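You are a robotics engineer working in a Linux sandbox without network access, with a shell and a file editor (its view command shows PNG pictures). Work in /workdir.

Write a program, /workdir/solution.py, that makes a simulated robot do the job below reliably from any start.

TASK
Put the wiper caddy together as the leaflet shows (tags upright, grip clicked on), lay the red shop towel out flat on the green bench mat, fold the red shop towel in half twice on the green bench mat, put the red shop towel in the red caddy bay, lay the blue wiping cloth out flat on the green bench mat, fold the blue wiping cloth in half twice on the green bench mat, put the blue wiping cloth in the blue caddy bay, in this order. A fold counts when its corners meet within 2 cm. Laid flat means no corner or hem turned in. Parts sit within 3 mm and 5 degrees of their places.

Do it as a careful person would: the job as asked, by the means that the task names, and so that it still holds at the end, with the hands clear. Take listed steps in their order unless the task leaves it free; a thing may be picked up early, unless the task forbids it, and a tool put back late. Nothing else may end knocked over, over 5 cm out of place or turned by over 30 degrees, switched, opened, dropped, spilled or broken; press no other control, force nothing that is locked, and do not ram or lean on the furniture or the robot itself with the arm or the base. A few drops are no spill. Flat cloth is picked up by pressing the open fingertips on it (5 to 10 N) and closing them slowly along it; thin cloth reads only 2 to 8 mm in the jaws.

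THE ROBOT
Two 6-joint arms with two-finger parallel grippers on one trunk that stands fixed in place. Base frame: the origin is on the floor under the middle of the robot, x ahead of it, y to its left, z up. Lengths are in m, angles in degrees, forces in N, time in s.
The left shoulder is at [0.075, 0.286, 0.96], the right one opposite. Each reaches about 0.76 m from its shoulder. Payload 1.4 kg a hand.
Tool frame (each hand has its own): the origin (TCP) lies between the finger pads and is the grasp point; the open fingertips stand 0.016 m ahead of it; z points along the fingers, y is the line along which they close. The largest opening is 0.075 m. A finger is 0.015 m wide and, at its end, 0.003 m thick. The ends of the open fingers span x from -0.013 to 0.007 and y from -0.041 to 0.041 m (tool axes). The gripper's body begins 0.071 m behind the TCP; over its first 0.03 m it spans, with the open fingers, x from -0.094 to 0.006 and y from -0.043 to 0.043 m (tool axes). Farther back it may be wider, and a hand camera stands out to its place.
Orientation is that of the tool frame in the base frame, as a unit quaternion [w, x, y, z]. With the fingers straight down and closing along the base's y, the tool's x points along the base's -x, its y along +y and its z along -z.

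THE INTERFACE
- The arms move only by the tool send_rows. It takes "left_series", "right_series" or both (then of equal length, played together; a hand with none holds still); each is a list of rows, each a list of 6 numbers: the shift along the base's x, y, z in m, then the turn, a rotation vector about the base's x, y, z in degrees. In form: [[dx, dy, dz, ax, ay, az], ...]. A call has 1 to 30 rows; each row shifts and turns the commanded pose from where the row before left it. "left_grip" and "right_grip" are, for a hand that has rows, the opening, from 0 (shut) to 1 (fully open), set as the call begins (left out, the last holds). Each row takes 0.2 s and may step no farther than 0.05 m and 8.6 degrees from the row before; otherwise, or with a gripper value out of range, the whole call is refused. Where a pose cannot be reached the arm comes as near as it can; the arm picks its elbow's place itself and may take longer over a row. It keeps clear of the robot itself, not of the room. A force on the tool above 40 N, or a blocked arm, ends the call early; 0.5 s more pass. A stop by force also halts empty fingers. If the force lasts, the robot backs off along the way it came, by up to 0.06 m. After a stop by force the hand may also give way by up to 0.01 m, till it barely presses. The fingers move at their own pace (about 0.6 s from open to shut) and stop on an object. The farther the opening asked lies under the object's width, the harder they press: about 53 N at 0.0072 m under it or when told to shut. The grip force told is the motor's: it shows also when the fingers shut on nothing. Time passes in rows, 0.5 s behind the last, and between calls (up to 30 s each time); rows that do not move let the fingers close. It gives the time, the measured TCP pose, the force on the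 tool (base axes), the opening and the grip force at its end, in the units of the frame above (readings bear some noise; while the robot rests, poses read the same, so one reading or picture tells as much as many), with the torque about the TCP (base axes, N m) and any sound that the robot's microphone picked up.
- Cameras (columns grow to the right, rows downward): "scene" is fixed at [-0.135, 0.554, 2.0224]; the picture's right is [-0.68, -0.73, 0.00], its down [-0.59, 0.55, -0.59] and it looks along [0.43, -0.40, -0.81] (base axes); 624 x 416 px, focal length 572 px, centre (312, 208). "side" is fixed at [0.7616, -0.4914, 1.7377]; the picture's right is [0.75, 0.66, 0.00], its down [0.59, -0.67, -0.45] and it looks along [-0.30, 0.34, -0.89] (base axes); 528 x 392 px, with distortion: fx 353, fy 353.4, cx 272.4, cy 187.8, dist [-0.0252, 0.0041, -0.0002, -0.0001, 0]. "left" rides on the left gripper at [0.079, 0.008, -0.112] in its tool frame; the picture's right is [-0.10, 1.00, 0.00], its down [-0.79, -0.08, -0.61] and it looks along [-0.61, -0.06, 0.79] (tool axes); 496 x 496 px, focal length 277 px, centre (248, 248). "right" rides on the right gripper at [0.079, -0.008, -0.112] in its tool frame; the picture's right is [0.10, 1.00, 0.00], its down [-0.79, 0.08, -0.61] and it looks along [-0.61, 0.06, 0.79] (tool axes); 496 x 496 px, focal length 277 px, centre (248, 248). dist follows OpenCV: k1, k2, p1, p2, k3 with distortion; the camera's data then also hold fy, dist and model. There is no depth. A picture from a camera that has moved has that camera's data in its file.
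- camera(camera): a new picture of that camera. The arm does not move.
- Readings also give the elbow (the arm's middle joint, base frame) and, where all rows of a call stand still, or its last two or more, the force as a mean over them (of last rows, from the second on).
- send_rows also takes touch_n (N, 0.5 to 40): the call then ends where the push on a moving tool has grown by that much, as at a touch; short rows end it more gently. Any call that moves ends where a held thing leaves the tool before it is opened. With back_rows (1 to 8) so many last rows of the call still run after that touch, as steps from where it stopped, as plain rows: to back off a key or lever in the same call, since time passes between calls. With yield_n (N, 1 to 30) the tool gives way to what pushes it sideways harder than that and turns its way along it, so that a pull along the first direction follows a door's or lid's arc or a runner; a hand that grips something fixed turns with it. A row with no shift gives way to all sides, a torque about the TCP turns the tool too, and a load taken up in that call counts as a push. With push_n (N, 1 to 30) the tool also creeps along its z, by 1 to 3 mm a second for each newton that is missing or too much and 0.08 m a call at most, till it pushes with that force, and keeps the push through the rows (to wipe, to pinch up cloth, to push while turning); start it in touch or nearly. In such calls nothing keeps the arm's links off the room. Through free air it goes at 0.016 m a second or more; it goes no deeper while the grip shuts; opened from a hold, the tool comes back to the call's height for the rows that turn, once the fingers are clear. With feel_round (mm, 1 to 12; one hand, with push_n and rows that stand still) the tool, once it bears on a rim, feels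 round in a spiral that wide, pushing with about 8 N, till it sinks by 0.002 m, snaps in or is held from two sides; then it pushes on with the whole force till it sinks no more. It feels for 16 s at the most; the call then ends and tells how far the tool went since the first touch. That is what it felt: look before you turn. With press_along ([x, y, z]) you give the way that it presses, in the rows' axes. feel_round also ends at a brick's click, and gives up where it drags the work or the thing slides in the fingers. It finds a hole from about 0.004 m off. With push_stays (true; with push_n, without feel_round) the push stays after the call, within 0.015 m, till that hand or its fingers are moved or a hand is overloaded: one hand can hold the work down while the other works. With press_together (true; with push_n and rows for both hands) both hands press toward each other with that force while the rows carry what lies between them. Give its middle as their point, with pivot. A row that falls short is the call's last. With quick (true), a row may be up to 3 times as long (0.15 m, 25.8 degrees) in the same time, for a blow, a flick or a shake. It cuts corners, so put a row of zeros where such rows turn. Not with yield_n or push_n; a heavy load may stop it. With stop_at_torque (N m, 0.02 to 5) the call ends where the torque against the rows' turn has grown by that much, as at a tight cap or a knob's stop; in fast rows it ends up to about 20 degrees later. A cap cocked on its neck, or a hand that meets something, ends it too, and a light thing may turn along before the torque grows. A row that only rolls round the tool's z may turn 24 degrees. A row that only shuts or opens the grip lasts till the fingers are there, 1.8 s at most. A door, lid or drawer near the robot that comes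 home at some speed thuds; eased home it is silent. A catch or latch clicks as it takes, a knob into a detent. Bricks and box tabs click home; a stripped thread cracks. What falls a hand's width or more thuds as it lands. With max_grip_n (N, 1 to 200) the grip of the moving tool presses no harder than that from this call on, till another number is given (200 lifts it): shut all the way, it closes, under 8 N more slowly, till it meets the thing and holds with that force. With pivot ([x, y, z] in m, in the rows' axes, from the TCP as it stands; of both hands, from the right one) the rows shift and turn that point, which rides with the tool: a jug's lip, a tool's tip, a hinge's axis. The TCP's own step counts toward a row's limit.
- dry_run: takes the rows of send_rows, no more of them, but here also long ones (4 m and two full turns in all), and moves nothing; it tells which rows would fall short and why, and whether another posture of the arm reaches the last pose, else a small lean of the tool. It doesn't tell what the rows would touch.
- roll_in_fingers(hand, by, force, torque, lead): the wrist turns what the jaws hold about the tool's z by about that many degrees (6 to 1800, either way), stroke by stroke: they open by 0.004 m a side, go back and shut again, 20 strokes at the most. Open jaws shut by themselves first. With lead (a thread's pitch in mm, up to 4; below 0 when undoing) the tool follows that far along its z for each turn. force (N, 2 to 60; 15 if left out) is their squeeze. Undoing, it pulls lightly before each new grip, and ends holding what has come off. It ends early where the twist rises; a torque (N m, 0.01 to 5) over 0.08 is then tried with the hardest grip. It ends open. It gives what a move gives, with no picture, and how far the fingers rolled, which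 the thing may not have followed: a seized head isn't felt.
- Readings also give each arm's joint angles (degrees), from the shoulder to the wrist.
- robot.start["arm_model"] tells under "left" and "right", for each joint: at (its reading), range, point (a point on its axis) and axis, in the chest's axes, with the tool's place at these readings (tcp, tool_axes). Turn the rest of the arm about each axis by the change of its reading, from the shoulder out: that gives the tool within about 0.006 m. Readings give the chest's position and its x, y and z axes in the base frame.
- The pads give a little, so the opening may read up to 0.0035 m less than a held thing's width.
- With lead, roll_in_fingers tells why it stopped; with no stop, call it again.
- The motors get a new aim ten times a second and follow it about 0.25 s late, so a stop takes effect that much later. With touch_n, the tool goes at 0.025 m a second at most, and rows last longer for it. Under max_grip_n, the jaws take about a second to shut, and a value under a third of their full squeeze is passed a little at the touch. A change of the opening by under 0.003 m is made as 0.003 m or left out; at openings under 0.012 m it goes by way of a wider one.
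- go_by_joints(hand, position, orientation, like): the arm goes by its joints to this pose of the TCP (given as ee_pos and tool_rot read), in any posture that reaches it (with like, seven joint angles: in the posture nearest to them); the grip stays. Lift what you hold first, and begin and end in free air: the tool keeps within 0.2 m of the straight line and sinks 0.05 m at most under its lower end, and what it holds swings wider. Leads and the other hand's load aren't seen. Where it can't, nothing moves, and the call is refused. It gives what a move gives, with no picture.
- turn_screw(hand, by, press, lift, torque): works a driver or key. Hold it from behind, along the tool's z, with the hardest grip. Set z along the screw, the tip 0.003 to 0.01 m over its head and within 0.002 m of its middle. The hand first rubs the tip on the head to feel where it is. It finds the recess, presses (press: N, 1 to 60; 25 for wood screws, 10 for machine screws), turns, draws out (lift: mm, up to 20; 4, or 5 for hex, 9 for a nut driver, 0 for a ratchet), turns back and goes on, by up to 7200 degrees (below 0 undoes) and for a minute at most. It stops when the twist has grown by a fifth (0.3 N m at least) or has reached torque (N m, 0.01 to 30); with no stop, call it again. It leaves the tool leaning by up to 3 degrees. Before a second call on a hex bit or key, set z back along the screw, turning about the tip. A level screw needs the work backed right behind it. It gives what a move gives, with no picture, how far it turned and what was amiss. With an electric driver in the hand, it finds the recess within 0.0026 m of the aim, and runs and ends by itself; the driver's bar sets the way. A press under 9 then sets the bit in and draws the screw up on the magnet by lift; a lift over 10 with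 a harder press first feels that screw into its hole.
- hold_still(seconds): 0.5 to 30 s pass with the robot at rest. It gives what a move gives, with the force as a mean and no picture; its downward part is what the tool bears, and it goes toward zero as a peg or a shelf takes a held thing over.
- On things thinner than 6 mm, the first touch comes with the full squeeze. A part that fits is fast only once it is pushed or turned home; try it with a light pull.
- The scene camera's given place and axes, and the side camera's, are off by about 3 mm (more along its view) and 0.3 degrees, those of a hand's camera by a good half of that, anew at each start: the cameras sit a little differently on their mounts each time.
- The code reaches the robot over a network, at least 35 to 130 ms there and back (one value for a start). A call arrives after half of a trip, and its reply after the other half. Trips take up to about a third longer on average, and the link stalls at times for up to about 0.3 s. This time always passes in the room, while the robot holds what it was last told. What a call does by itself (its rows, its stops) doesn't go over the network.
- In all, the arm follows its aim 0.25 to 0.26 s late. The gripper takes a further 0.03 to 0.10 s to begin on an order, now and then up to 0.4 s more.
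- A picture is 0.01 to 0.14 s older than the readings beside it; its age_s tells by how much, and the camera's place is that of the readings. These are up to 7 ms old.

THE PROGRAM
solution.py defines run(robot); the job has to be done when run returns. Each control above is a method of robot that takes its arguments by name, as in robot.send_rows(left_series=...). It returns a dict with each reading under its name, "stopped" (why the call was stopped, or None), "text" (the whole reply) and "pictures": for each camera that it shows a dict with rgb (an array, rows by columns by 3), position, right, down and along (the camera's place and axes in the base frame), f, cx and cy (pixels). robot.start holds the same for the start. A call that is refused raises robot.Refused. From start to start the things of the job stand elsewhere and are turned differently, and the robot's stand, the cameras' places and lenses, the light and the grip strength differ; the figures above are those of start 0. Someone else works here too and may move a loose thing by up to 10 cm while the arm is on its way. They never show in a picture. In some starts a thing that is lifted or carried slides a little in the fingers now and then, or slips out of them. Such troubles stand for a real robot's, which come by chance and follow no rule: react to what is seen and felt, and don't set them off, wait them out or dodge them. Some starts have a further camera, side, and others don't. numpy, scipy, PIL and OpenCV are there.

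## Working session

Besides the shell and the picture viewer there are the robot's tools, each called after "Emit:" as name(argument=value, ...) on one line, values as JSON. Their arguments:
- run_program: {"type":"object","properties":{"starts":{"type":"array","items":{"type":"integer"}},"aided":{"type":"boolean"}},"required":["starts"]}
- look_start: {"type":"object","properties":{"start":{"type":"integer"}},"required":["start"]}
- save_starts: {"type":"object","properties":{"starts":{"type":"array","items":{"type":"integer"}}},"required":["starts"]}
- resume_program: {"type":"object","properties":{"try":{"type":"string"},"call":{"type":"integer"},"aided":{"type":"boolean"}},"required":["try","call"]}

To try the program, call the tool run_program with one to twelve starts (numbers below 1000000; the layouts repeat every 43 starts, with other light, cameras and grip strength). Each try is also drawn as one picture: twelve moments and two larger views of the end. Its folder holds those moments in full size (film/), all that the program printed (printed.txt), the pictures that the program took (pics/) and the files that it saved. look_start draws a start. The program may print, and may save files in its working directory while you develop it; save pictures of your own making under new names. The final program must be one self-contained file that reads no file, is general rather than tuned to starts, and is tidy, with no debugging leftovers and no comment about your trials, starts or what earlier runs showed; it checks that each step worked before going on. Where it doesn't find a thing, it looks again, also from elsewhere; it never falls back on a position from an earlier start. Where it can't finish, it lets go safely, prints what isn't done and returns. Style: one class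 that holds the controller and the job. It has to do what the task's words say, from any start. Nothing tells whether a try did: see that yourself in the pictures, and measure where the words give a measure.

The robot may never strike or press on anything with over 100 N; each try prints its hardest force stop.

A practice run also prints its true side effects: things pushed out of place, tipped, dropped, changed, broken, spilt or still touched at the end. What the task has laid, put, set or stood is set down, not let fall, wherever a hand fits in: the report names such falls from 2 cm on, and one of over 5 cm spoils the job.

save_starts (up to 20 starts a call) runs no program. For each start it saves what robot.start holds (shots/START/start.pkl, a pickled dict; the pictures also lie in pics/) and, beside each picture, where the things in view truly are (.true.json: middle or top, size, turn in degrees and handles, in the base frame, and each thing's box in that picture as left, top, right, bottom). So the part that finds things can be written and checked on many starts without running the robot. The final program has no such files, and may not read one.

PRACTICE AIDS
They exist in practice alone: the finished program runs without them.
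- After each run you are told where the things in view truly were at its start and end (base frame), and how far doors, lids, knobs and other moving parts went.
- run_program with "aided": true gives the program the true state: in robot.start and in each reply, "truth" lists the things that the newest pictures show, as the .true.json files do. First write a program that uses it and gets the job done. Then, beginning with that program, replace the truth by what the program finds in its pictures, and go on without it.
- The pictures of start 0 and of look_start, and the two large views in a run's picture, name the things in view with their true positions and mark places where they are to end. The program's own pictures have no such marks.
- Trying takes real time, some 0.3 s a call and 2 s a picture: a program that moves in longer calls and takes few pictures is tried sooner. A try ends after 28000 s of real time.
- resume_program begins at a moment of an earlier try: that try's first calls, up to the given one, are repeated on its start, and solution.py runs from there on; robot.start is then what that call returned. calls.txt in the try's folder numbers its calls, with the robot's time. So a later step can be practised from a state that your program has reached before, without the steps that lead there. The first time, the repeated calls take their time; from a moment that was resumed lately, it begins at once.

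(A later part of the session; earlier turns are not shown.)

```bash
cd /workdir && cat src/10_head.py
```

```text
"""Assemble the wiper caddy, then spread, fold and stow the two cloths.

Places are in metres in the bench frame: its origin is on the bench top under
the middle of the green mat, x runs away from the robot, y to its left, z up.
A pose is a pair (position, rotation matrix).
"""
import itertools
import re

import cv2
import numpy as np
from scipy.ndimage import gaussian_filter1d, maximum_filter1d
from scipy.optimize import least_squares, minimize
from scipy.spatial.transform import Rotation

HANDS = ('left', 'right')
SIDE = {'left': 1, 'right': -1}
OTHER = {'left': 'right', 'right': 'left'}
X, Y, Z = np.eye(3)

# The robot.
FINGERS_DOWN = np.diag([-1.0, 1.0, -1.0])
ARM_FOOT = np.array([0.06, 0.3, 0.96])
SHOULDER_OFFSET, UPPER_ARM, WRIST_LINK = 0.02, 0.264, 0.074
FOREARM = np.array([0.245, 0.0, 0.06])
WRIST_TO_TCP = np.array([0.044, 0.0, 0.1663])
TOOL_IN_WRIST = np.array([[0.0, 0.0, 1.0], [0.0, 1.0, 0.0], [-1.0, 0.0, 0.0]])
JOINT_RANGE = np.radians([[-148, 173], [-88, 118], [30, 175], [-88, 88], [2, 178], [-118, 118]])
JOINT_STIFFNESS = np.array([80.0, 80.0, 80.0, 10.0, 10.0, 10.0])
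TRUNK_FRONT, TRUNK_TOP, NEAREST_REACH = 0.16, 0.9, 0.17
FULL_OPENING = 0.075
FINGERTIP = 0.016
# Balls (x, y, z in the tool frame, radius) that cover the fingers, the gripper and its camera.
HAND_BALLS = np.array([[-0.003, 0, 0.0, 0.018], [-0.02, 0, -0.03, 0.03], [-0.02, 0.025, -0.065, 0.03],
                       [-0.02, -0.025, -0.065, 0.03], [-0.072, 0.025, -0.065, 0.03], [-0.072, -0.025, -0.065, 0.03],
                       [-0.048, 0, -0.11, 0.036], [-0.048, 0, -0.16, 0.036], [0.03, 0, -0.118, 0.014],
                       [0.077, 0, -0.118, 0.018]])
FINGER_OUTLINE = np.array([[0.004, 0, 0.018], [0.004, 0.003, 0.018], [0.003, 0.029, -0.056], [0.003, 0.029, -0.07],
                           [0.003, 0, -0.07], [-0.05, 0, -0.028], [-0.095, 0, -0.045]])
BODY_OUTLINE = np.array([[0.003, 0, -0.052], [0.003, 0.05, -0.052], [0.0, 0.05, -0.11], [0.0, 0, -0.11]])
# Spread of the terms that make up an arm's pose error, as error_terms() orders them.
ERROR_SPREAD = np.r_[[0.03] * 6, [0.01] * 3, [0.012] * 2, [0.0025] * 3, 0.0023, [0.0005] * 5,
                     [0.012] * 3, [0.003] * 12, [0.0005] * 3]
POSE_NOISE = np.r_[[0.0007] * 3, [0.0015] * 3]

# The bench, the mat, the caddy and the leaflet.
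BENCH_HEIGHT = 0.74
MAT_HALF, MAT_TOP, MAT_COLOUR = 0.165, 0.002, np.array([0.65, 1.0, 0.8])
PATCH_HALF, PATCH_TOP = np.array([0.06, 0.065]), 0.005
BAY_X = {'red': -0.0972, 'blue': 0.0972}
CADDY_HALF, CADDY_TOP = np.array([0.193, 0.1]), 0.05
CADDY_WALLS = [((0, 0.0985, 0), (0.386, 0.003, 0.05)), ((0, -0.0985, 0), (0.386, 0.003, 0.05)),
               ((0.1915, 0, 0), (0.003, 0.2, 0.05)), ((-0.1915, 0, 0), (0.003, 0.2, 0.05))]
LEAFLET_SIZE, LEAFLET_LEAN = (0.02, 0.42, 0.306), 30

# The caddy's parts: their sizes, how high their feet are in their stands, and how much of them a stand hides.
PART_SIZE = {'divider': (0.192, 0.005, 0.084), 'grip': (0.09, 0.024, 0.026),
             'red tag': (0.06, 0.004, 0.07), 'blue tag': (0.06, 0.004, 0.07)}
PART_FOOT = {'divider': 0.006, 'grip': 0.001, 'red tag': 0.006, 'blue tag': 0.006}
STAND_DEPTH = 0.02
# Where their feet belong in the caddy's frame (place and yaw), and how high above that they begin to go in.
PART_SEAT = {'divider': ((0, 0, 0.004), 90), 'grip': ((0, 0, 0.074), 90),
             'red tag': ((-0.0997, 0.1028, 0.004), 0), 'blue tag': ((0.0997, 0.1028, 0.004), 0)}
PART_MOUTH = {'divider': 0.046, 'grip': 0.014, 'red tag': 0.032, 'blue tag': 0.032}
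PART_MATCH = 0.36
CARRY_HEIGHT = 0.19

# The cloths, and the part of the bench that is mapped to find them.
CLOTH_SIDE, CLOTH_TOP = 0.27, 0.004
MAP_LOW, MAP_HIGH, MAP_STEP = np.array([-0.3, -0.22]), np.array([0.38, 0.6]), 0.0015


# ---------------------------------------------------------------- geometry

def unit(vector):
    vector = np.asarray(vector, float)
    return vector / (np.linalg.norm(vector, axis=-1, keepdims=True) + 1e-12)


def length(vector):
    return np.linalg.norm(vector, axis=-1)


def cross(a, b):
    return a[..., 0] * b[..., 1] - a[..., 1] * b[..., 0]


def turn(axis, degrees):
    return from_rotvec(np.radians(degrees) * unit(axis))


def from_rotvec(vector):
    return cv2.Rodrigues(np.asarray(vector, float))[0]


def to_rotvec(rotation):
    return Rotation.from_matrix(rotation).as_rotvec()


def heading(vector):
    return np.degrees(np.arctan2(vector[1], vector[0]))


def toward(degrees):
    return np.array([np.cos(np.radians(degrees)), np.sin(np.radians(degrees)), 0.0])


def wrap(degrees, period=360):
    return (degrees + period / 2) % period - period / 2


def at_height(point, z):
    return np.array([point[0], point[1], z])


def shifted(pose, shift):
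    return pose[0] + shift, pose[1]


def compose(outer, inner):
    return outer[0] + outer[1] @ inner[0], outer[1] @ inner[1]


def inverse(pose):
    return -pose[1].T @ pose[0], pose[1].T


def carried(pose, points):
    """Points given in the frame of the pose, in the outer frame."""
    return np.asarray(points, float) @ pose[1].T + pose[0]


def nudged(pose, twist, about=None):
    """The pose shifted by twist[:3] and turned by twist[3:] about a point (its origin if left out)."""
    about = pose[0] if about is None else about
    rotation = from_rotvec(twist[3:6])
    return about + twist[:3] + rotation @ (pose[0] - about), rotation @ pose[1]


def twist_between(start, end):
    return np.r_[end[0] - start[0], to_rotvec(end[1] @ start[1].T)]


def hand_rotation(yaw, lean=0.0, lean_heading=None):
    """Fingers down and turned by yaw, then with their tips swung out toward lean_heading."""
    lean_heading = yaw if lean_heading is None else lean_heading
    return turn(toward(lean_heading - 90), lean) @ turn(Z, yaw) @ FINGERS_DOWN


def swing_and_yaw(rotation):
    """Split a hand's rotation into the swing from straight down (a rotation vector) and the yaw."""
    swing = unit(np.cross(-Z, rotation[:, 2])) * np.arccos(np.clip(-rotation[2, 2], -1, 1))
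    return swing, heading(-(from_rotvec(-swing) @ rotation)[:, 0])


def jacobian(function, x):
    value = function(x)
    return value, np.stack([(function(x + 1e-6 * e) - value) / 1e-6 for e in np.eye(len(x))], 1)


# ---------------------------------------------------------------- the arms, in the robot's base frame

def arm_joints(hand, pose):
    """The joint angles for a tool pose, and the least room to a limit (below 0: out of reach)."""
    side = SIDE[hand]
    wrist = pose[0] - pose[1] @ WRIST_TO_TCP - ARM_FOOT * [1, side, 1]
    azimuth = np.arctan2(wrist[1], wrist[0])
    c, s = np.cos(azimuth), np.sin(azimuth)
    m = np.array([[c, s, 0], [-s, c, 0], [0, 0, 1]]) @ pose[1] @ TOOL_IN_WRIST.T
    pitch, sway, roll = np.arctan2(-m[2, 0], m[0, 0]), np.arcsin(np.clip(m[1, 0], -1, 1)), np.arctan2(-m[1, 2], m[1, 1])
    out = np.hypot(wrist[0], wrist[1]) - SHOULDER_OFFSET - WRIST_LINK * np.cos(pitch)
    up = wrist[2] + WRIST_LINK * np.sin(pitch)
    forearm = length(FOREARM)
    stretch = (out ** 2 + up ** 2 - UPPER_ARM ** 2 - forearm ** 2) / (2 * UPPER_ARM * forearm)
    bend = np.arccos(np.clip(stretch, -1, 1))
    shoulder = np.arctan2(out, up) - np.arctan2(forearm * np.sin(bend), UPPER_ARM + forearm * np.cos(bend))
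    elbow = bend + np.arctan2(FOREARM[2], FOREARM[0])
    q = np.array([-side * azimuth, shoulder, elbow, pitch - shoulder - elbow + np.pi / 2,
                  np.pi / 2 + side * sway, -side * roll])
    return q, min((q - JOINT_RANGE[:, 0]).min(), (JOINT_RANGE[:, 1] - q).min(), 1.5 * (1 - stretch))


def arm_axes(hand, q):
    """The direction of each joint's axis, a point on it, and the tool's pose."""
    side = SIDE[hand]
    base = from_rotvec(-side * q[0] * Z)
    upper = base @ from_rotvec(q[1] * Y)
    fore = upper @ from_rotvec((q[2] - np.pi / 2) * Y)
    link = fore @ from_rotvec(q[3] * Y)
    wrist = link @ from_rotvec(side * (q[4] - np.pi / 2) * Z)
    points = np.cumsum([ARM_FOOT * [1, side, 1], SHOULDER_OFFSET * base[:, 0], UPPER_ARM * upper[:, 2],
                        fore @ FOREARM, WRIST_LINK * link[:, 0], 0.035 * wrist[:, 0]], axis=0)
    axes = np.array([-side * Z, base[:, 1], base[:, 1], base[:, 1], side * link[:, 2], -side * wrist[:, 0]])
    tool = wrist @ from_rotvec(-side * q[5] * X) @ TOOL_IN_WRIST
    return axes, points, (points[4] + tool @ WRIST_TO_TCP, tool)


def arm_balls(hand, pose):
    """The centres and radii of balls that cover the hand and then the arm."""
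    axes, points, _ = arm_axes(hand, arm_joints(hand, pose)[0])
    raised = points[2] + 0.05 * unit(np.cross(points[3] - points[2], axes[2]))
    centres = np.vstack([carried(pose, HAND_BALLS[:, :3]), points[4] + 0.066 * SIDE[hand] * axes[4],
                         np.linspace(points[3], raised, 6), np.linspace(points[2], points[1], 5)])
    return centres, np.r_[HAND_BALLS[:, 3], 0.046, 0.052, [0.056] * 5, 0.066, [0.056] * 4]


def ball_gap(a, b):
    return (length(a[0][:, None] - b[0][None]) - a[1][:, None] - b[1][None]).min()


def jaw_points(pose, opening):
    """Points all over both fingers and the gripper's body."""
    body = np.array(list(itertools.product((-0.094, 0.006), (0, 0.043), (-0.071, -0.101))))
    ends = np.vstack([list(itertools.combinations(corners, 2)) for corners in (FINGER_OUTLINE + opening / 2 * Y, body)])
    half = np.linspace(ends[:, 0], ends[:, 1], 9).reshape(-1, 3)
    return carried(pose, np.r_[half, half * [1, -1, 1]])


def box_corners(foot, size):
    return carried(foot, np.array(list(itertools.product((-0.5, 0.5), (-0.5, 0.5), (0, 1)))) * size)


def box_gap(points, foot, size):
    """How far points lie outside a box, given by the pose under its middle and its size."""
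    off = abs(carried(inverse(foot), points) - size[2] / 2 * Z) - np.array(size) / 2
    return length(np.maximum(off, 0)) + np.minimum(off.max(-1), 0)


def error_terms(hand, pose, play):
    """How the true tool moves off its reading (6 x n) with each source of error: joint zeros,
    the arm's mounting, the hand's mounting, backlash, sag under weight and eccentric encoders."""
    q = arm_joints(hand, pose)[0]
    axes, points, _ = arm_axes(hand, q)
    joints = np.c_[np.cross(axes, pose[0] - points), axes]
    masses = np.array([1.3, 1.0, 0.45, 0.4, 0.7])
    centres = np.r_[(points[1:4] + points[2:5]) / 2, [points[5], points[5] + 0.05 * pose[1][:, 2]]]
    loads = [2 * masses[i - 1:] @ np.cross(centres[i - 1:] - points[i], -Z) @ axes[i] for i in (1, 2, 3)]
    nothing = np.zeros((3, 3))
    return np.vstack([joints, np.eye(3, 6), np.c_[np.cross([X, Y], pose[0] - points[0]), [X, Y]],
                      np.c_[nothing, pose[1].T], joints * play[:, None], joints[1:4] * np.c_[loads],
                      joints * np.sin(q)[:, None], joints * np.cos(q)[:, None], np.c_[pose[1].T, nothing]]).T


# ---------------------------------------------------------------- pictures

def project(view, points, camera=None):
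    """The pixels at which a picture shows the points."""
    position, rotation = camera or view['camera']
    local = (np.asarray(points, float) - position) @ rotation
    flat = local[..., :2] / np.maximum(local[..., 2:], 1e-3)
    square = np.minimum((flat ** 2).sum(-1, keepdims=True), 2)
    return flat * (1 + square * (view['lens'][0] + square * view['lens'][1])) * view['focus'] + view['centre']


def rays(view, pixels, camera=None):
    bent = (np.asarray(pixels, float) - view['centre']) / view['focus']
    flat = bent
    for _ in range(3 if view['lens'].any() else 0):
        square = (flat ** 2).sum(-1, keepdims=True)
        flat = bent / (1 + square * (view['lens'][0] + square * view['lens'][1]))
    return unit(np.concatenate([flat, np.ones(flat.shape[:-1] + (1,))], -1) @ (camera or view['camera'])[1].T)


def on_plane(view, pixels, z, camera=None):
    """The points at height z that a picture shows at the pixels."""
    position = (camera or view['camera'])[0]
    direction = rays(view, pixels, camera)
    return position + direction * ((z - position[2]) / np.minimum(direction[..., 2], -1e-3))[..., None]


def sample(image, pixels, outside=0):
    """The image's values between pixels."""
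    pixels = np.asarray(pixels, np.float32)
    count = pixels.size // 2
    grid = np.resize(pixels, (count // 1024 + 1, 1024, 2))
    values = cv2.remap(image, grid, None, cv2.INTER_LINEAR, borderMode=cv2.BORDER_CONSTANT, borderValue=[outside] * 3)
    return values.reshape((-1,) + image.shape[2:])[:count].reshape(pixels.shape[:-1] + image.shape[2:])


def disc(radius):
    return cv2.getStructuringElement(cv2.MORPH_ELLIPSE, (2 * radius + 1, 2 * radius + 1))


def colour_masks(rgb):
    r, g, b = np.moveaxis(cv2.GaussianBlur(rgb.astype(np.float32), (0, 0), 0.8) + 4, 2, 0)
    masks = {'green': (g > 1.18 * r) & (g > 1.07 * b),
             'red': (r > 1.3 * g) & (r > 1.3 * b) & (r - g > 2.2 * (g - b)),
             'blue': (b > 1.42 * r) & (b > 1.17 * g)}
    return {name: mask.astype(np.uint8) for name, mask in masks.items()}


def white_balance(rgb):
    """The gains that give the mat its own colour; None if the picture shows too little of it."""
    mat = rgb[cv2.erode(colour_masks(rgb)['green'] * (rgb[..., 1] > 45), disc(4)) > 0]
    return (MAT_COLOUR / np.median(mat / mat[:, 1:2], 0)).astype(np.float32) if len(mat) > 2000 else None


def outline_points(view, mask, spacing=3):
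    """Points on a mask's outline, exact to a part of a pixel, where a light grey lies beyond it."""
    mask = cv2.morphologyEx(mask, cv2.MORPH_OPEN, disc(1))
    lines = [c[::spacing, 0] for c in cv2.findContours(mask, cv2.RETR_LIST, cv2.CHAIN_APPROX_NONE)[0] if len(c) > 30]
    points = np.vstack(lines + [np.zeros((0, 2))])
    points = points[((points > 5) & (points < np.array(mask.shape[::-1]) - 6)).all(1)]
    if not len(points):
        return points
    soft = cv2.GaussianBlur(mask.astype(np.float32), (0, 0), 2)
    normals = -unit(sample(np.dstack([cv2.Sobel(soft, -1, 1, 0), cv2.Sobel(soft, -1, 0, 1)]), points))
    sideways = normals[:, None, ::-1] * [1, -1]
    for _ in range(3):
        across = points[:, None] + np.linspace(-3.5, 3.5, 15)[:, None] * normals[:, None]
        profile = sum(sample(view['image'], across + k * sideways) for k in (-1, 0, 1)) / 3
        beyond = profile[:, -2:].mean(1)
        contrast = profile[:, :2].mean(1) - beyond
        inside = ((profile - beyond[:, None]) * contrast[:, None]).sum(2) / (length(contrast)[:, None] ** 2 + 1e-6)
        offset = inside[:, 2:-2].sum(1) / 2 - 2.75
        points = points + np.clip(offset, -2, 2)[:, None] * normals
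    grey = (beyond.min(1) > 70) & (beyond.max(1) < 1.3 * beyond.min(1))
    return points[grey & (abs(offset) < 0.6) & (length(contrast) > 30)]


def rectangle_misfit(view, pixels, camera, place, half):
    """How far (in pixels) outline points lie off the edge of a level rectangle."""
    points = on_plane(view, pixels, place[0][2], camera)
    off = (abs(carried(inverse(place), points)[:, :2]) - half).max(1)
    return off / length(points - camera[0]) * view['focus'][0]


def robust_fit(misfit, covariance, scales):
    """Gauss-Newton fit from a prior that shuts out ever more of the strays; gives the
    solution, the information that the picture holds about it, and the misfit left."""
    prior = np.linalg.inv(covariance)
    x = np.zeros(len(prior))
    for scale in scales:
        off, slope = jacobian(misfit, x)
        weighted = slope.T / (1 + (off / scale) ** 2) ** 2 / scale ** 2
        information = weighted @ slope
        x = x - np.linalg.solve(information + prior, weighted @ off + prior @ x)
    return x, information, misfit(x)


def covered(view, bodies):
    """The part of a picture that convex bodies, each given by its corners, cover, with a margin."""
    mask = np.zeros(view['image'].shape[:2], np.uint8)
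    for corners in bodies:
        if (unit(corners - view['camera'][0]) @ view['camera'][1][:, 2]).mean() > 0.3:
            cv2.fillConvexPoly(mask, cv2.convexHull(np.clip(project(view, corners), -3000, 3000).astype(np.int32)), 1)
    return cv2.dilate(mask, disc(4))


def hidden_pixels(view, opening, balls):
    """The part of a picture that the camera's own gripper (if it has one) and the arms' balls may hide."""
    bodies = [carried(view['tool'], outline * [1, side, 1]) for side in ((1, -1) if 'tool' in view else ())
              for outline in (FINGER_OUTLINE + [0, opening / 2, 0], BODY_OUTLINE)]
    for centre, radius in balls:
        sight = centre - view['camera'][0]
        across = unit(np.cross(sight, view['camera'][1][:, 0]))
        bodies.append(np.array([centre + radius * turn(sight, angle) @ across for angle in range(0, 360, 30)]))
    return covered(view, bodies)


def level_grid(low, high, step, z):
    xs, ys = np.arange(low[0], high[0], step), np.arange(low[1], high[1], step)
    return np.stack(np.broadcast_arrays(xs[:, None], ys[None, :], z), -1)


def cloth_shape(colour, views):
    """A cloth as seen from above: its mask on the bench's map, outline, area, middle and corners,
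    and the points of the outline beyond which no view has seen; None if there is no cloth."""
    grid = level_grid(MAP_LOW, MAP_HIGH, MAP_STEP, CLOTH_TOP)
    share, known = np.ones(grid.shape[:2], np.float32), np.zeros(grid.shape[:2], bool)
    for view in views:
        pixels = project(view, grid)
        clear = sample(view['clear'].astype(np.float32), pixels) > 0.99
        share = np.where(clear, np.minimum(share, sample(view[colour].astype(np.float32), pixels)), share)
        known |= clear
    mask = cv2.morphologyEx((known & (share > 0.5)).astype(np.uint8), cv2.MORPH_OPEN, disc(1))
    lines = cv2.findContours(cv2.morphologyEx(mask, cv2.MORPH_CLOSE, disc(2)), cv2.RETR_EXTERNAL, cv2.CHAIN_APPROX_NONE)[0]
    line = max(lines, key=cv2.contourArea, default=None)
    if line is None or cv2.contourArea(line) * MAP_STEP ** 2 < 0.005:
        return None
    mask = cv2.drawContours(np.zeros_like(mask), [line], -1, 1, -1)
    cells = line[:, 0, ::-1]
    outline = even_loop(MAP_LOW + MAP_STEP * cells)
    return {'colour': colour, 'mask': mask, 'outline': outline, 'area': mask.sum() * MAP_STEP ** 2,
            'depth': cv2.distanceTransform(mask, cv2.DIST_L2, 5) * MAP_STEP,
            'middle': grid[mask > 0].mean(0)[:2], 'corners': outline_corners(outline),
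            'unseen': (MAP_LOW + MAP_STEP * cells)[cv2.erode(known.astype(np.uint8), disc(2))[tuple(cells.T)] == 0]}


def on_map(image, points):
    return sample(image, ((np.asarray(points)[..., :2] - MAP_LOW) / MAP_STEP)[..., ::-1])


def pinch_spot(cloth, target, yaw, width):
    """The point nearest the target at which both fingertips, that far apart, come down on the cloth."""
    points = level_grid(target - 0.06, target + 0.06, 0.002, 0.0).reshape(-1, 3)
    depth = np.min([on_map(cloth['depth'], points + way * (width / 2 + 0.002) * toward(yaw + 90) + end * toward(yaw))
                    for way in (1, -1) for end in (-0.007, 0.005)], 0)
    return points[np.argmin(length(points[:, :2] - target) + 10 * np.maximum(0.008 - depth, 0)), :2]


def even_loop(points):
    """A closed line, smoothed, running anticlockwise in steps of one millimetre."""
    points = gaussian_filter1d(points, 1.2, axis=0, mode='wrap')
    if cross(points, np.roll(points, -1, 0)).sum() < 0:
        points = points[::-1]
    points = np.r_[points, points[:1]]
    run = np.r_[0, np.cumsum(length(np.diff(points, axis=0)))]
    return np.stack([np.interp(np.arange(0, run[-1], 0.001), run, axis) for axis in points.T], 1)


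def fit_line(points):
    """A point on the best line through the points, and its direction from the first toward the last."""
    middle = points.mean(0)
    direction = np.linalg.svd(points - middle, full_matrices=False)[2][0]
    return middle, direction * np.sign(direction @ (points[-1] - points[0]))


def outline_corners(outline):
    """The jutting corners of an outline, with the direction of both sides and how far each runs straight."""
    back, ahead = outline - np.roll(outline, 14, 0), np.roll(outline, -14, 0) - outline
    bend = np.degrees(np.arctan2(cross(back, ahead), (back * ahead).sum(1)))
    corners = []
    for index in np.flatnonzero((bend > 28) & (bend == maximum_filter1d(bend, 31, mode='wrap'))):
        sides, runs = [], []
        for way in (-1, 1):
            points = outline[(index + way * np.arange(4, 400)) % len(outline)]
            sides.append(fit_line(points[:28])[1])
            runs.append(next((n for n in range(16, 390, 4)
                              if abs(cross(unit(points[n] - points[0]), points[:n] - points[0])).max() > 0.002 + 2e-5 * n),
                             390) * 0.001)
        corners.append({'index': index, 'point': outline[index], 'sides': sides, 'runs': runs,
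                        'inward': unit(sides[0] + sides[1]),
                        'angle': np.degrees(np.arccos(np.clip(sides[0] @ sides[1], -1, 1)))})
    return corners


def corner_merit(corner):
    """How much a corner of the outline looks like a corner of the cloth itself, from 0 to 1."""
    square = np.exp(-((corner['angle'] - 90) / 20) ** 2)
    pointed = np.clip((100 - corner['angle']) / 30, 0, 1)
    return square * np.prod(np.minimum(1, np.array(corner['runs']) / 0.06)) + 0.35 * pointed * (1 - square)


def likely_hems(cloth):
    """Pairs of the outline's corners with their merit, those first that most look like the ends of one hem."""
    hems = []
    for a, b in itertools.permutations(cloth['corners'], 2):
        span = b['point'] - a['point']
        between = np.roll(cloth['outline'], -a['index'], 0)[:(b['index'] - a['index']) % len(cloth['outline'])]
        bulge = cross(between - a['point'], unit(span)).max()
        share = length(span) / CLOTH_SIDE
        straight = np.exp(-bulge / 0.025) * share ** 2
        if share > 0.4:
            merit = (0.25 + corner_merit(a)) * (0.25 + corner_merit(b)) * (0.15 + straight if share < 1.05 else 0.05)
            hems.append((merit, a, b))
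    return sorted(hems, key=lambda hem: -hem[0])



def cloth_corners(cloth):
    """The corners of the four-sided figure that best fits a cloth's outline: far left, near left, near right, far right."""
    outline = cloth['outline']
    yaw = wrap(cv2.minAreaRect(outline.astype(np.float32))[2], 90)
    tips = [(outline @ toward(yaw + 45 + 90 * k)[:2]).argmax() for k in range(4)]
    lines = []
    for first, last in zip(np.roll(tips, 1), tips):
        side = np.roll(outline, -first, 0)[:max((last - first) % len(outline), 12)]
        lines.append(fit_line(side[len(side) // 12:-(len(side) // 12)]))
    return np.array([a + along * cross(b - a, across) / max(cross(along, across), 0.1)
                     for (a, along), (b, across) in zip(lines, lines[1:] + lines[:1])])
```

```bash
cd /workdir && cat src/20_core.py
```

```text
class CaddyJob:
    """The controller for both arms, and the job that it does with them."""

    def __init__(self, robot):
        self.robot = robot
        self.reading = robot.start
        self.bench = (BENCH_HEIGHT * Z, np.eye(3))
        self.caddy = self.leaflet = None
        self.parts = {}
        self.overview = []
        self.command = {hand: self.read_pose(hand) for hand in HANDS}
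        self.joints = {hand: arm_joints(hand, self.command[hand])[0] for hand in HANDS}
        self.play = {hand: np.zeros(6) for hand in HANDS}
        self.error = {hand: np.zeros(len(ERROR_SPREAD)) for hand in HANDS}
        self.doubt = {hand: np.diag(ERROR_SPREAD ** 2) for hand in HANDS}
        self.mount_shift = {hand: np.zeros(3) for hand in HANDS}
        self.mount = {hand: compose(inverse(self.read_pose(hand)), self.given_camera(robot.start['pictures'][hand]))
                      for hand in HANDS}
        self.gains = dict.fromkeys(robot.start['pictures'])
        self.fixed = {name: None for name in robot.start['pictures'] if name not in HANDS}

    # ------------------------------------------------------------ where the hands are

    def read_pose(self, hand):
        """The tool's pose in the base frame as the motors tell it."""
        w, x, y, z = self.reading[hand + '_tool_rot']
        return np.array(self.reading[hand + '_ee_pos'], float), Rotation.from_quat([x, y, z, w]).as_matrix()

    def to_bench(self, hand, pose):
        """Where the tool truly is when the motors read this pose."""
        error = error_terms(hand, pose, self.play[hand]) @ self.error[hand]
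        return compose(inverse(self.bench), nudged(pose, error))

    def to_motors(self, hand, pose, rounds=2):
        """What the motors read when the tool truly has this pose."""
        read = true = compose(self.bench, pose)
        for _ in range(rounds):
            read = nudged(true, -error_terms(hand, read, self.play[hand]) @ self.error[hand])
        return read

    def pose(self, hand):
        return self.to_bench(hand, self.read_pose(hand))

    def aim(self, hand):
        return self.to_bench(hand, self.command[hand])

    def opening(self, hand):
        return self.reading[hand + '_opening']

    def shoulder(self, hand):
        return carried(inverse(self.bench), ARM_FOOT * [1, SIDE[hand], 1])

    def bearing(self, hand, point):
        return heading(point - self.shoulder(hand))

    def room(self, hand, pose):
        """The least room, in degrees, that a joint has left at this pose."""
        return np.degrees(arm_joints(hand, self.to_motors(hand, pose, 1))[1])

    def within_reach(self, hand, pose, room=2.0, ahead=0.0):
        """The pose, leaning toward or away from the shoulder as little as the arm needs,
        about the point that lies so far ahead of the TCP."""
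        read = self.to_motors(hand, pose, 1)
        axis = np.radians(toward(self.bearing(hand, pose[0] - pose[1] @ WRIST_TO_TCP) - 90))
        best = -np.inf, 0
        for lean in sorted(range(-40, 91, 2), key=abs):
            leaning = nudged(read, np.r_[0, 0, 0, lean * self.bench[1] @ axis], carried(read, ahead * Z))
            left = np.degrees(arm_joints(hand, leaning)[1])
            if left >= min(room, best[0] + 0.5):
                best = left, lean
            if left >= room:
                break
        return nudged(pose, np.r_[0, 0, 0, best[1] * axis], carried(pose, ahead * Z))

    def balls(self, hand, pose):
        centres, radii = arm_balls(hand, compose(self.bench, pose))
        return carried(inverse(self.bench), centres), radii

    def trunk_gap(self, hand, pose):
        centres, radii = arm_balls(hand, compose(self.bench, pose))
        return (np.maximum(centres[:, 0] - TRUNK_FRONT, centres[:, 2] - TRUNK_TOP) - radii)[:len(HAND_BALLS) + 2].min()

    def pushing(self, hand, pose, force):
        """The command under which the soft joints hold this pose while the fingertips exert the force."""
        axes, points, tool = arm_axes(hand, arm_joints(hand, self.to_motors(hand, pose))[0])
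        give = np.cross(axes, carried(tool, FINGERTIP * Z) - points) @ (self.bench[1] @ force) / JOINT_STIFFNESS
        return self.to_bench(hand, nudged(tool, give @ np.c_[np.cross(axes, tool[0] - points), axes]))

    def arm_gap(self, poses):
        """The least distance between the two arms; a hand that is not named stays where it is."""
        return ball_gap(*[self.balls(hand, poses.get(hand) or self.pose(hand)) for hand in HANDS])

    def clear_of_each_other(self, poses):
        """The poses, leaning apart about their fingertips as little as the arms need."""
        for lean in range(0, 50, 2):
            leaning = {hand: nudged(pose, np.r_[0, 0, 0, np.radians(lean) * toward(-90 - 75 * SIDE[hand])],
                                    carried(pose, FINGERTIP * Z)) for hand, pose in poses.items()}
            if self.arm_gap(leaning) > 0.012:
                return leaning
        return poses

    def reach_down(self, hand, point, yaw=None, room=4.0):
        """The most upright pose at a point; the yaw follows the arm unless it is given."""
        point = np.asarray(point, float)
        yaw = self.bearing(hand, point) if yaw is None else yaw
        return self.within_reach(hand, (point, hand_rotation(yaw)), room)

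    def tips(self, hand):
        return carried(self.pose(hand), FINGERTIP * Z)

    def tips_pose(self, hand, point, rotation):
        """A pose with the fingertips at a point, as near the rotation as the arm can reach."""
        return self.within_reach(hand, (point - FINGERTIP * rotation[:, 2], rotation), 4.0, FINGERTIP)

    # ------------------------------------------------------------ moving

    def send(self, paths, openings=None, **options):
        """Run the hands through poses given as the motors read them; tells whether they got through."""
        count = len(next(iter(paths.values())))
        for part in np.array_split(np.arange(count), -(-count // 30)):
            poses = {hand: [self.command[hand]] + [path[i] for i in part] for hand, path in paths.items()}
            arguments = dict(options)
            for hand, path in poses.items():
                arguments[hand + '_series'] = [np.r_[b[0] - a[0], np.degrees(to_rotvec(b[1] @ a[1].T))].tolist()
                                               for a, b in zip(path, path[1:])]
            for hand, width in (openings or {}).items():
                arguments[hand + '_grip'] = float(np.clip(width / FULL_OPENING, 0, 1))
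            self.note(self.robot.send_rows(**arguments))
            short = re.search(r'\brows? (\d+)', self.reading['text'])
            for hand, path in poses.items():
                if 'lies on the row' in self.reading['text']:
                    line = [nudged(a, share * np.r_[b[0] - a[0], to_rotvec(b[1] @ a[1].T)])
                            for a, b in zip(path, path[1:]) for share in np.linspace(0, 1, 21)]
                    self.command[hand] = min(line, key=lambda pose: length(pose[0] - self.reading[hand + '_ee_pos']))
                elif self.reading['stopped'] or hand + ' hand out of reach' in self.reading['text']:
                    self.command[hand] = self.read_pose(hand)
                else:
                    self.command[hand] = path[min(int(short.group(1)), len(part))] if short else path[-1]
            if self.reading['stopped'] or short:
                return False
        return True

    def note(self, reading):
        """Take in a reading, and follow on which side of its backlash each joint lies."""
        self.reading = reading
        for hand in HANDS:
            q = arm_joints(hand, self.read_pose(hand))[0]
            self.play[hand] = np.clip(self.play[hand] + (q - self.joints[hand]) / 0.004, -1, 1)
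            self.joints[hand] = q

    def wrist_state(self, hand, pose):
        """Swing and yaw of a pose, the yaw counted so that the wrist never has to pass its stop."""
        swing, yaw = swing_and_yaw(pose[1])
        middle = self.bearing(hand, pose[0] - pose[1] @ WRIST_TO_TCP)
        return np.r_[np.degrees(swing), middle + wrap(yaw - middle)]

    def move(self, goals, speed=0.2, spin=38.0, openings=None, rest=0, **options):
        """Move each hand in straight lines to its pose, or through its list of poses."""
        routes = {hand: [self.aim(hand)] + (goal if isinstance(goal, list) else [goal]) for hand, goal in goals.items()}
        paths = {hand: [] for hand in routes}
        for leg in range(len(next(iter(routes.values()))) - 1):
            ends = {hand: [np.r_[pose[0], self.wrist_state(hand, pose)] for pose in route[leg:leg + 2]]
                    for hand, route in routes.items()}
            seconds = max(max(length(b[:3] - a[:3]) / speed, length(b[3:] - a[3:]) / spin) for a, b in ends.values())
            rows = int(seconds / 0.2 + 0.98) or 1
            for row in range(rows):
                poses = {}
                for hand, (a, b) in ends.items():
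                    state = a + (b - a) * (row + 1) / rows
                    rotation = from_rotvec(np.radians(state[3:6])) @ hand_rotation(state[6])
                    out = (state[:3] - self.shoulder(hand)) * [1, 1, 0]
                    position = state[:3] + max(0, NEAREST_REACH - length(out)) * unit(out)
                    poses[hand] = self.within_reach(hand, (position, rotation), 1.0)
                for hand, pose in self.clear_of_each_other(poses).items():
                    paths[hand].append(self.inside_stops(hand, self.to_motors(hand, pose)))
        paths = self.subdivided(paths, 3 if options.get('quick') else 1)
        return self.send({hand: path + path[-1:] * rest for hand, path in paths.items()}, openings, **options)

    @staticmethod
    def inside_stops(hand, pose):
        q, room = arm_joints(hand, pose)
        return pose if room >= 0 else arm_axes(hand, np.clip(q, *JOINT_RANGE.T))[2]

    def move_on(self, goals, **options):
        """A short move that allows for how far each tool now trails its command."""
        trail = {hand: twist_between(self.pose(hand), self.aim(hand)) for hand in goals}
        return self.move({hand: [nudged(pose, trail[hand]) for pose in (goal if isinstance(goal, list) else [goal])]
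                          for hand, goal in goals.items()}, **options)

    def subdivided(self, paths, allowance):
        """The paths with further rows put in wherever a step is too long for one."""
        last = {hand: self.command[hand] for hand in paths}
        finer = {hand: [] for hand in paths}
        for poses in zip(*paths.values()):
            steps = {hand: np.r_[pose[0] - last[hand][0], to_rotvec(pose[1] @ last[hand][1].T)]
                     for hand, pose in zip(paths, poses)}
            rows = 1 + int(max(max(length(s[:3]) / 0.049, length(s[3:]) / 0.148) for s in steps.values()) / allowance)
            for hand, step in steps.items():
                finer[hand] += [nudged(last[hand], step * (row + 1) / rows) for row in range(rows)]
                last[hand] = finer[hand][-1]
        return finer

    def shift(self, hands, shift, **options):
        return self.move({hand: shifted(self.aim(hand), shift) for hand in hands}, **options)

    def set_fingers(self, openings, rows=1, **options):
        return self.send({hand: [self.command[hand]] * rows for hand in openings}, openings, **options)

    def park_pose(self, hand):
        return self.reach_down(hand, at_height(self.shoulder(hand) + 0.24 * toward(35 * SIDE[hand]), 0.25))

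    def park(self, *hands):
        self.move({hand: self.park_pose(hand) for hand in hands})

    # ------------------------------------------------------------ seeing

    @staticmethod
    def given_camera(picture):
        axes = np.array([picture['right'], picture['down'], picture['along']], float).T
        return np.array(picture['position'], float), Rotation.from_matrix(axes).as_matrix()

    def make_view(self, name, picture):
        """A picture with its colour masks and the best known place of its camera."""
        lens = picture.get('dist')
        if self.gains[name] is None:
            self.gains[name] = white_balance(picture['rgb'])
        image = picture['rgb'].astype(np.float32) * (1 if self.gains[name] is None else self.gains[name])
        view = {'name': name, 'image': image, **colour_masks(image),
                'focus': np.array([picture['f'], picture.get('fy', picture['f'])], float),
                'centre': np.array([picture['cx'], picture['cy']], float) - 0.5,
                'lens': np.zeros(2) if lens is None else np.array(lens[:2], float)}
        if name in HANDS:
            view['tool'] = self.to_bench(name, compose(self.given_camera(picture), inverse(self.mount[name])))
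            view['camera'] = compose(view['tool'], shifted(self.mount[name], self.mount_shift[name]))
        else:
            view['camera'] = self.fixed[name] or compose(inverse(self.bench), self.given_camera(picture))
        balls = [ball for hand in HANDS if hand != name for ball in zip(*self.balls(hand, self.pose(hand)))]
        view['clear'] = 1 - hidden_pixels(view, self.opening(name) if name in HANDS else 0, balls)
        return view

    def picture(self, name):
        return self.make_view(name, self.robot.camera(camera=name)['pictures'][name])

    def look(self, hand):
        """A picture from a hand, placed by the mat and the caddy in it; the arm's error is learnt from that."""
        view = self.picture(hand)
        if length(self.read_pose(hand)[0] - self.command[hand][0]) > 0.016:
            self.command[hand] = self.read_pose(hand)
        terms = error_terms(hand, self.read_pose(hand), self.play[hand])
        terms = np.kron(np.eye(2), self.bench[1].T) @ terms
        covariance = terms @ self.doubt[hand] @ terms.T + np.diag(POSE_NOISE ** 2)
        twist, information = self.register(view, view['tool'][0], covariance)
        view['tool'] = nudged(view['tool'], twist)
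        spread = self.doubt[hand] @ terms.T
        self.error[hand] = self.error[hand] + spread @ np.linalg.solve(covariance, twist)
        gain = np.linalg.solve(np.eye(6) + information @ covariance, information)
        self.doubt[hand] = self.doubt[hand] - spread @ ((gain + gain.T) / 2) @ spread.T
        return view

    def open_edges(self, view, colour):
        """The outline points of a colour that the caddy's walls and parts do not cause."""
        pixels = outline_points(view, view[colour])
        if self.caddy is None or not len(pixels):
            return pixels
        parts = covered(view, [box_corners(place, PART_SIZE[name]) for name, place in self.parts.items()])
        pixels = pixels[sample(parts, pixels) == 0]
        at_rim = carried(inverse(self.caddy), on_plane(view, pixels, CADDY_TOP))[:, :2]
        outside = (abs(at_rim) - CADDY_HALF).max(1)
        return pixels[outside > 0.015] if colour == 'green' else pixels[outside < -0.012]

    def register(self, view, about, covariance):
        """Fit the camera's place, and the caddy's, to the edges of the mat and the bays' coloured floors."""
        edges = {colour: self.open_edges(view, colour) for colour in ('green', 'red', 'blue')}

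        def misfit(x):
            camera = nudged(view['camera'], x[:6], about)
            off = [rectangle_misfit(view, edges['green'], camera, (MAT_TOP * Z, np.eye(3)), MAT_HALF)]
            for colour in BAY_X if self.caddy else ():
                caddy = nudged(self.caddy, np.array([x[6], x[7], 0, 0, 0, x[8]]))
                patch = compose(caddy, (np.array([BAY_X[colour], 0, PATCH_TOP]), np.eye(3)))
                off.append(rectangle_misfit(view, edges[colour], camera, patch, PATCH_HALF) + 0.2)
            return np.concatenate(off)

        joint = np.diag(np.r_[np.zeros(6), 0.002, 0.002, 0.01] ** 2)
        joint[:6, :6] = covariance
        widest = max(4.0, 1.5 * view['focus'][0] * np.sqrt(np.diag(covariance)[3:].max()))
        scales = np.r_[np.geomspace(widest, 0.7, int(4 * np.log(widest / 0.7))), 0.7]
        x, information, off = robust_fit(misfit, joint, scales)
        view['support'] = int((abs(off) < 1).sum())
        view['caddy moved'] = np.sign(abs(off[len(edges['green']):]) - 1.5).sum() > 25
        if view['support'] < 40:
            return np.zeros(6), np.zeros((6, 6))
        view['camera'] = nudged(view['camera'], x[:6], about)
        if self.caddy:
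            self.caddy = nudged(self.caddy, np.array([x[6], x[7], 0, 0, 0, x[8]]))
        loose = information[6:, 6:] + np.linalg.inv(joint[6:, 6:])
        return x[:6], information[:6, :6] - information[:6, 6:] @ np.linalg.solve(loose, information[6:, :6])

    @staticmethod
    def match_rectangles(views, rectangles, low, high, yaws):
        """The level pose that best lays coloured rectangles (colour, x of the middle, half size)
        over what the views show, and the share of them that is seen."""
        step = 0.006
        grid = level_grid(low, high, step, PATCH_TOP)
        seen = {colour: np.max([sample(view[colour], project(view, grid)) for view in views], 0).astype(np.float32)
                for colour, _, _ in rectangles}
        around = level_grid([-0.27, -0.27], [0.271, 0.271], step, 0.0)
        best = None
        for yaw in yaws:
            score = 0
            for colour, middle, half in rectangles:
                off = (abs((around @ turn(Z, yaw))[..., :2] - [middle, 0]) - half).max(-1)
                kernel = (off < 0) - 0.5 * ((off >= 0) & (off < 0.025))
                score = score + cv2.filter2D(seen[colour], -1, kernel / (off < 0).sum(), borderType=cv2.BORDER_CONSTANT)
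            if best is None or score.max() > best[0]:
                best = score.max(), at_height(grid.reshape(-1, 3)[score.argmax()], 0.0), turn(Z, yaw)
        return best[1:], best[0] / len(rectangles)

    def find_mat(self):
        """Set the bench frame on the green mat."""
        views = [self.picture(name) for name in self.fixed]
        for attempt in range(4):
            mat, share = self.match_rectangles(views, [('green', 0.0, MAT_HALF)], (0.0, -0.9), (1.0, 0.9), range(-42, 43, 3))
            if share > 0.75:
                break
            hand = HANDS[attempt % 2]
            self.move({hand: self.reach_down(hand, [0.35, 0.1 * SIDE[hand] * (attempt // 2 * 2 + 1), 0.36])})
            views.append(self.picture(hand))
            self.park(hand)
        else:
            raise RuntimeError('the green mat is not to be seen')
        edges = [outline_points(view, view['green'], 2) for view in views]

        def place(x):
            return nudged(mat, np.array([x[0], x[1], 0, 0, 0, x[2]]))

        def misfit(x):
            return np.concatenate([rectangle_misfit(view, pixels, view['camera'], shifted(place(x), MAT_TOP * Z), MAT_HALF)
                                   for view, pixels in zip(views, edges)])

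        self.bench = compose(self.bench, place(robust_fit(misfit, np.diag([0.02, 0.02, 0.05]) ** 2, [8, 6, 4, 4])[0]))

    def find_caddy(self):
        """Find the caddy by the coloured floors of its bays; gives a view of it."""
        bays = [(colour, x, PATCH_HALF) for colour, x in BAY_X.items()]
        for target in ((0.02, -0.25, 0), (0.1, -0.36, 0), (0.0, -0.14, 0)):
            self.fly({'right': self.view_pose('right', target, 0.46, 0, 14)})
            self.caddy = None
            caddy, share = self.match_rectangles([self.look('right')], bays, (-0.35, -0.7), (0.45, 0.7), range(-180, 180, 4))
            if share > 0.6:
                self.caddy = caddy
                return self.look('right')
        raise RuntimeError('the caddy is not to be seen')

    def view_pose(self, hand, target, distance, yaw=None, slant=8.0):
        """A pose from which the hand's camera sees the target clear of the fingers, slant degrees off plumb."""
        target = np.asarray(target, float)
        yaw = self.bearing(hand, target) if yaw is None else yaw
        sight = turn(Y, -14) @ Z
        for lean in sorted(range(-45, 70, 3), key=abs):
            rotation = turn(toward(self.bearing(hand, target) - 90), lean) @ hand_rotation(yaw, slant - 14)
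            pose = target - rotation @ (distance * sight + self.mount[hand][0]), rotation
            if self.room(hand, pose) > 3 and length((pose[0] - self.shoulder(hand))[:2]) > NEAREST_REACH + 0.02:
                return pose
        return self.reach_down(hand, target + (distance - 0.1) * Z)

    def calibrate(self):
        """Find the mat and the caddy, and learn each arm's and each camera's error from pictures of them."""
        self.park(*HANDS)
        self.find_mat()
        views = []
        for hand in HANDS:
            ahead = self.bearing(hand, np.zeros(3))
            for target, distance, yaw, slant in (((0, 0, 0), 0.46, 0, 14), ((0.02, 0, 0), 0.36, 55, 14),
                                                 ((-0.03, 0, 0), 0.34, -55, 14), ((0, 0.12 * SIDE[hand], 0), 0.36, 0, 35)):
                self.move({hand: self.view_pose(hand, target, distance, ahead + yaw, slant)})
                views.append(self.look(hand))
            if hand == 'left':
                self.park(hand)
        views = [views[0], views[4], self.find_caddy()]
        self.park('right')
        for name in self.fixed:
            view = self.picture(name)
            caddy = self.caddy
            self.register(view, view['camera'][0], np.diag([0.012] * 3 + [0.008] * 3) ** 2)
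            self.fixed[name], self.caddy = view['camera'], caddy
            views.append(view)
        self.leaflet = search_leaflet(views)
```

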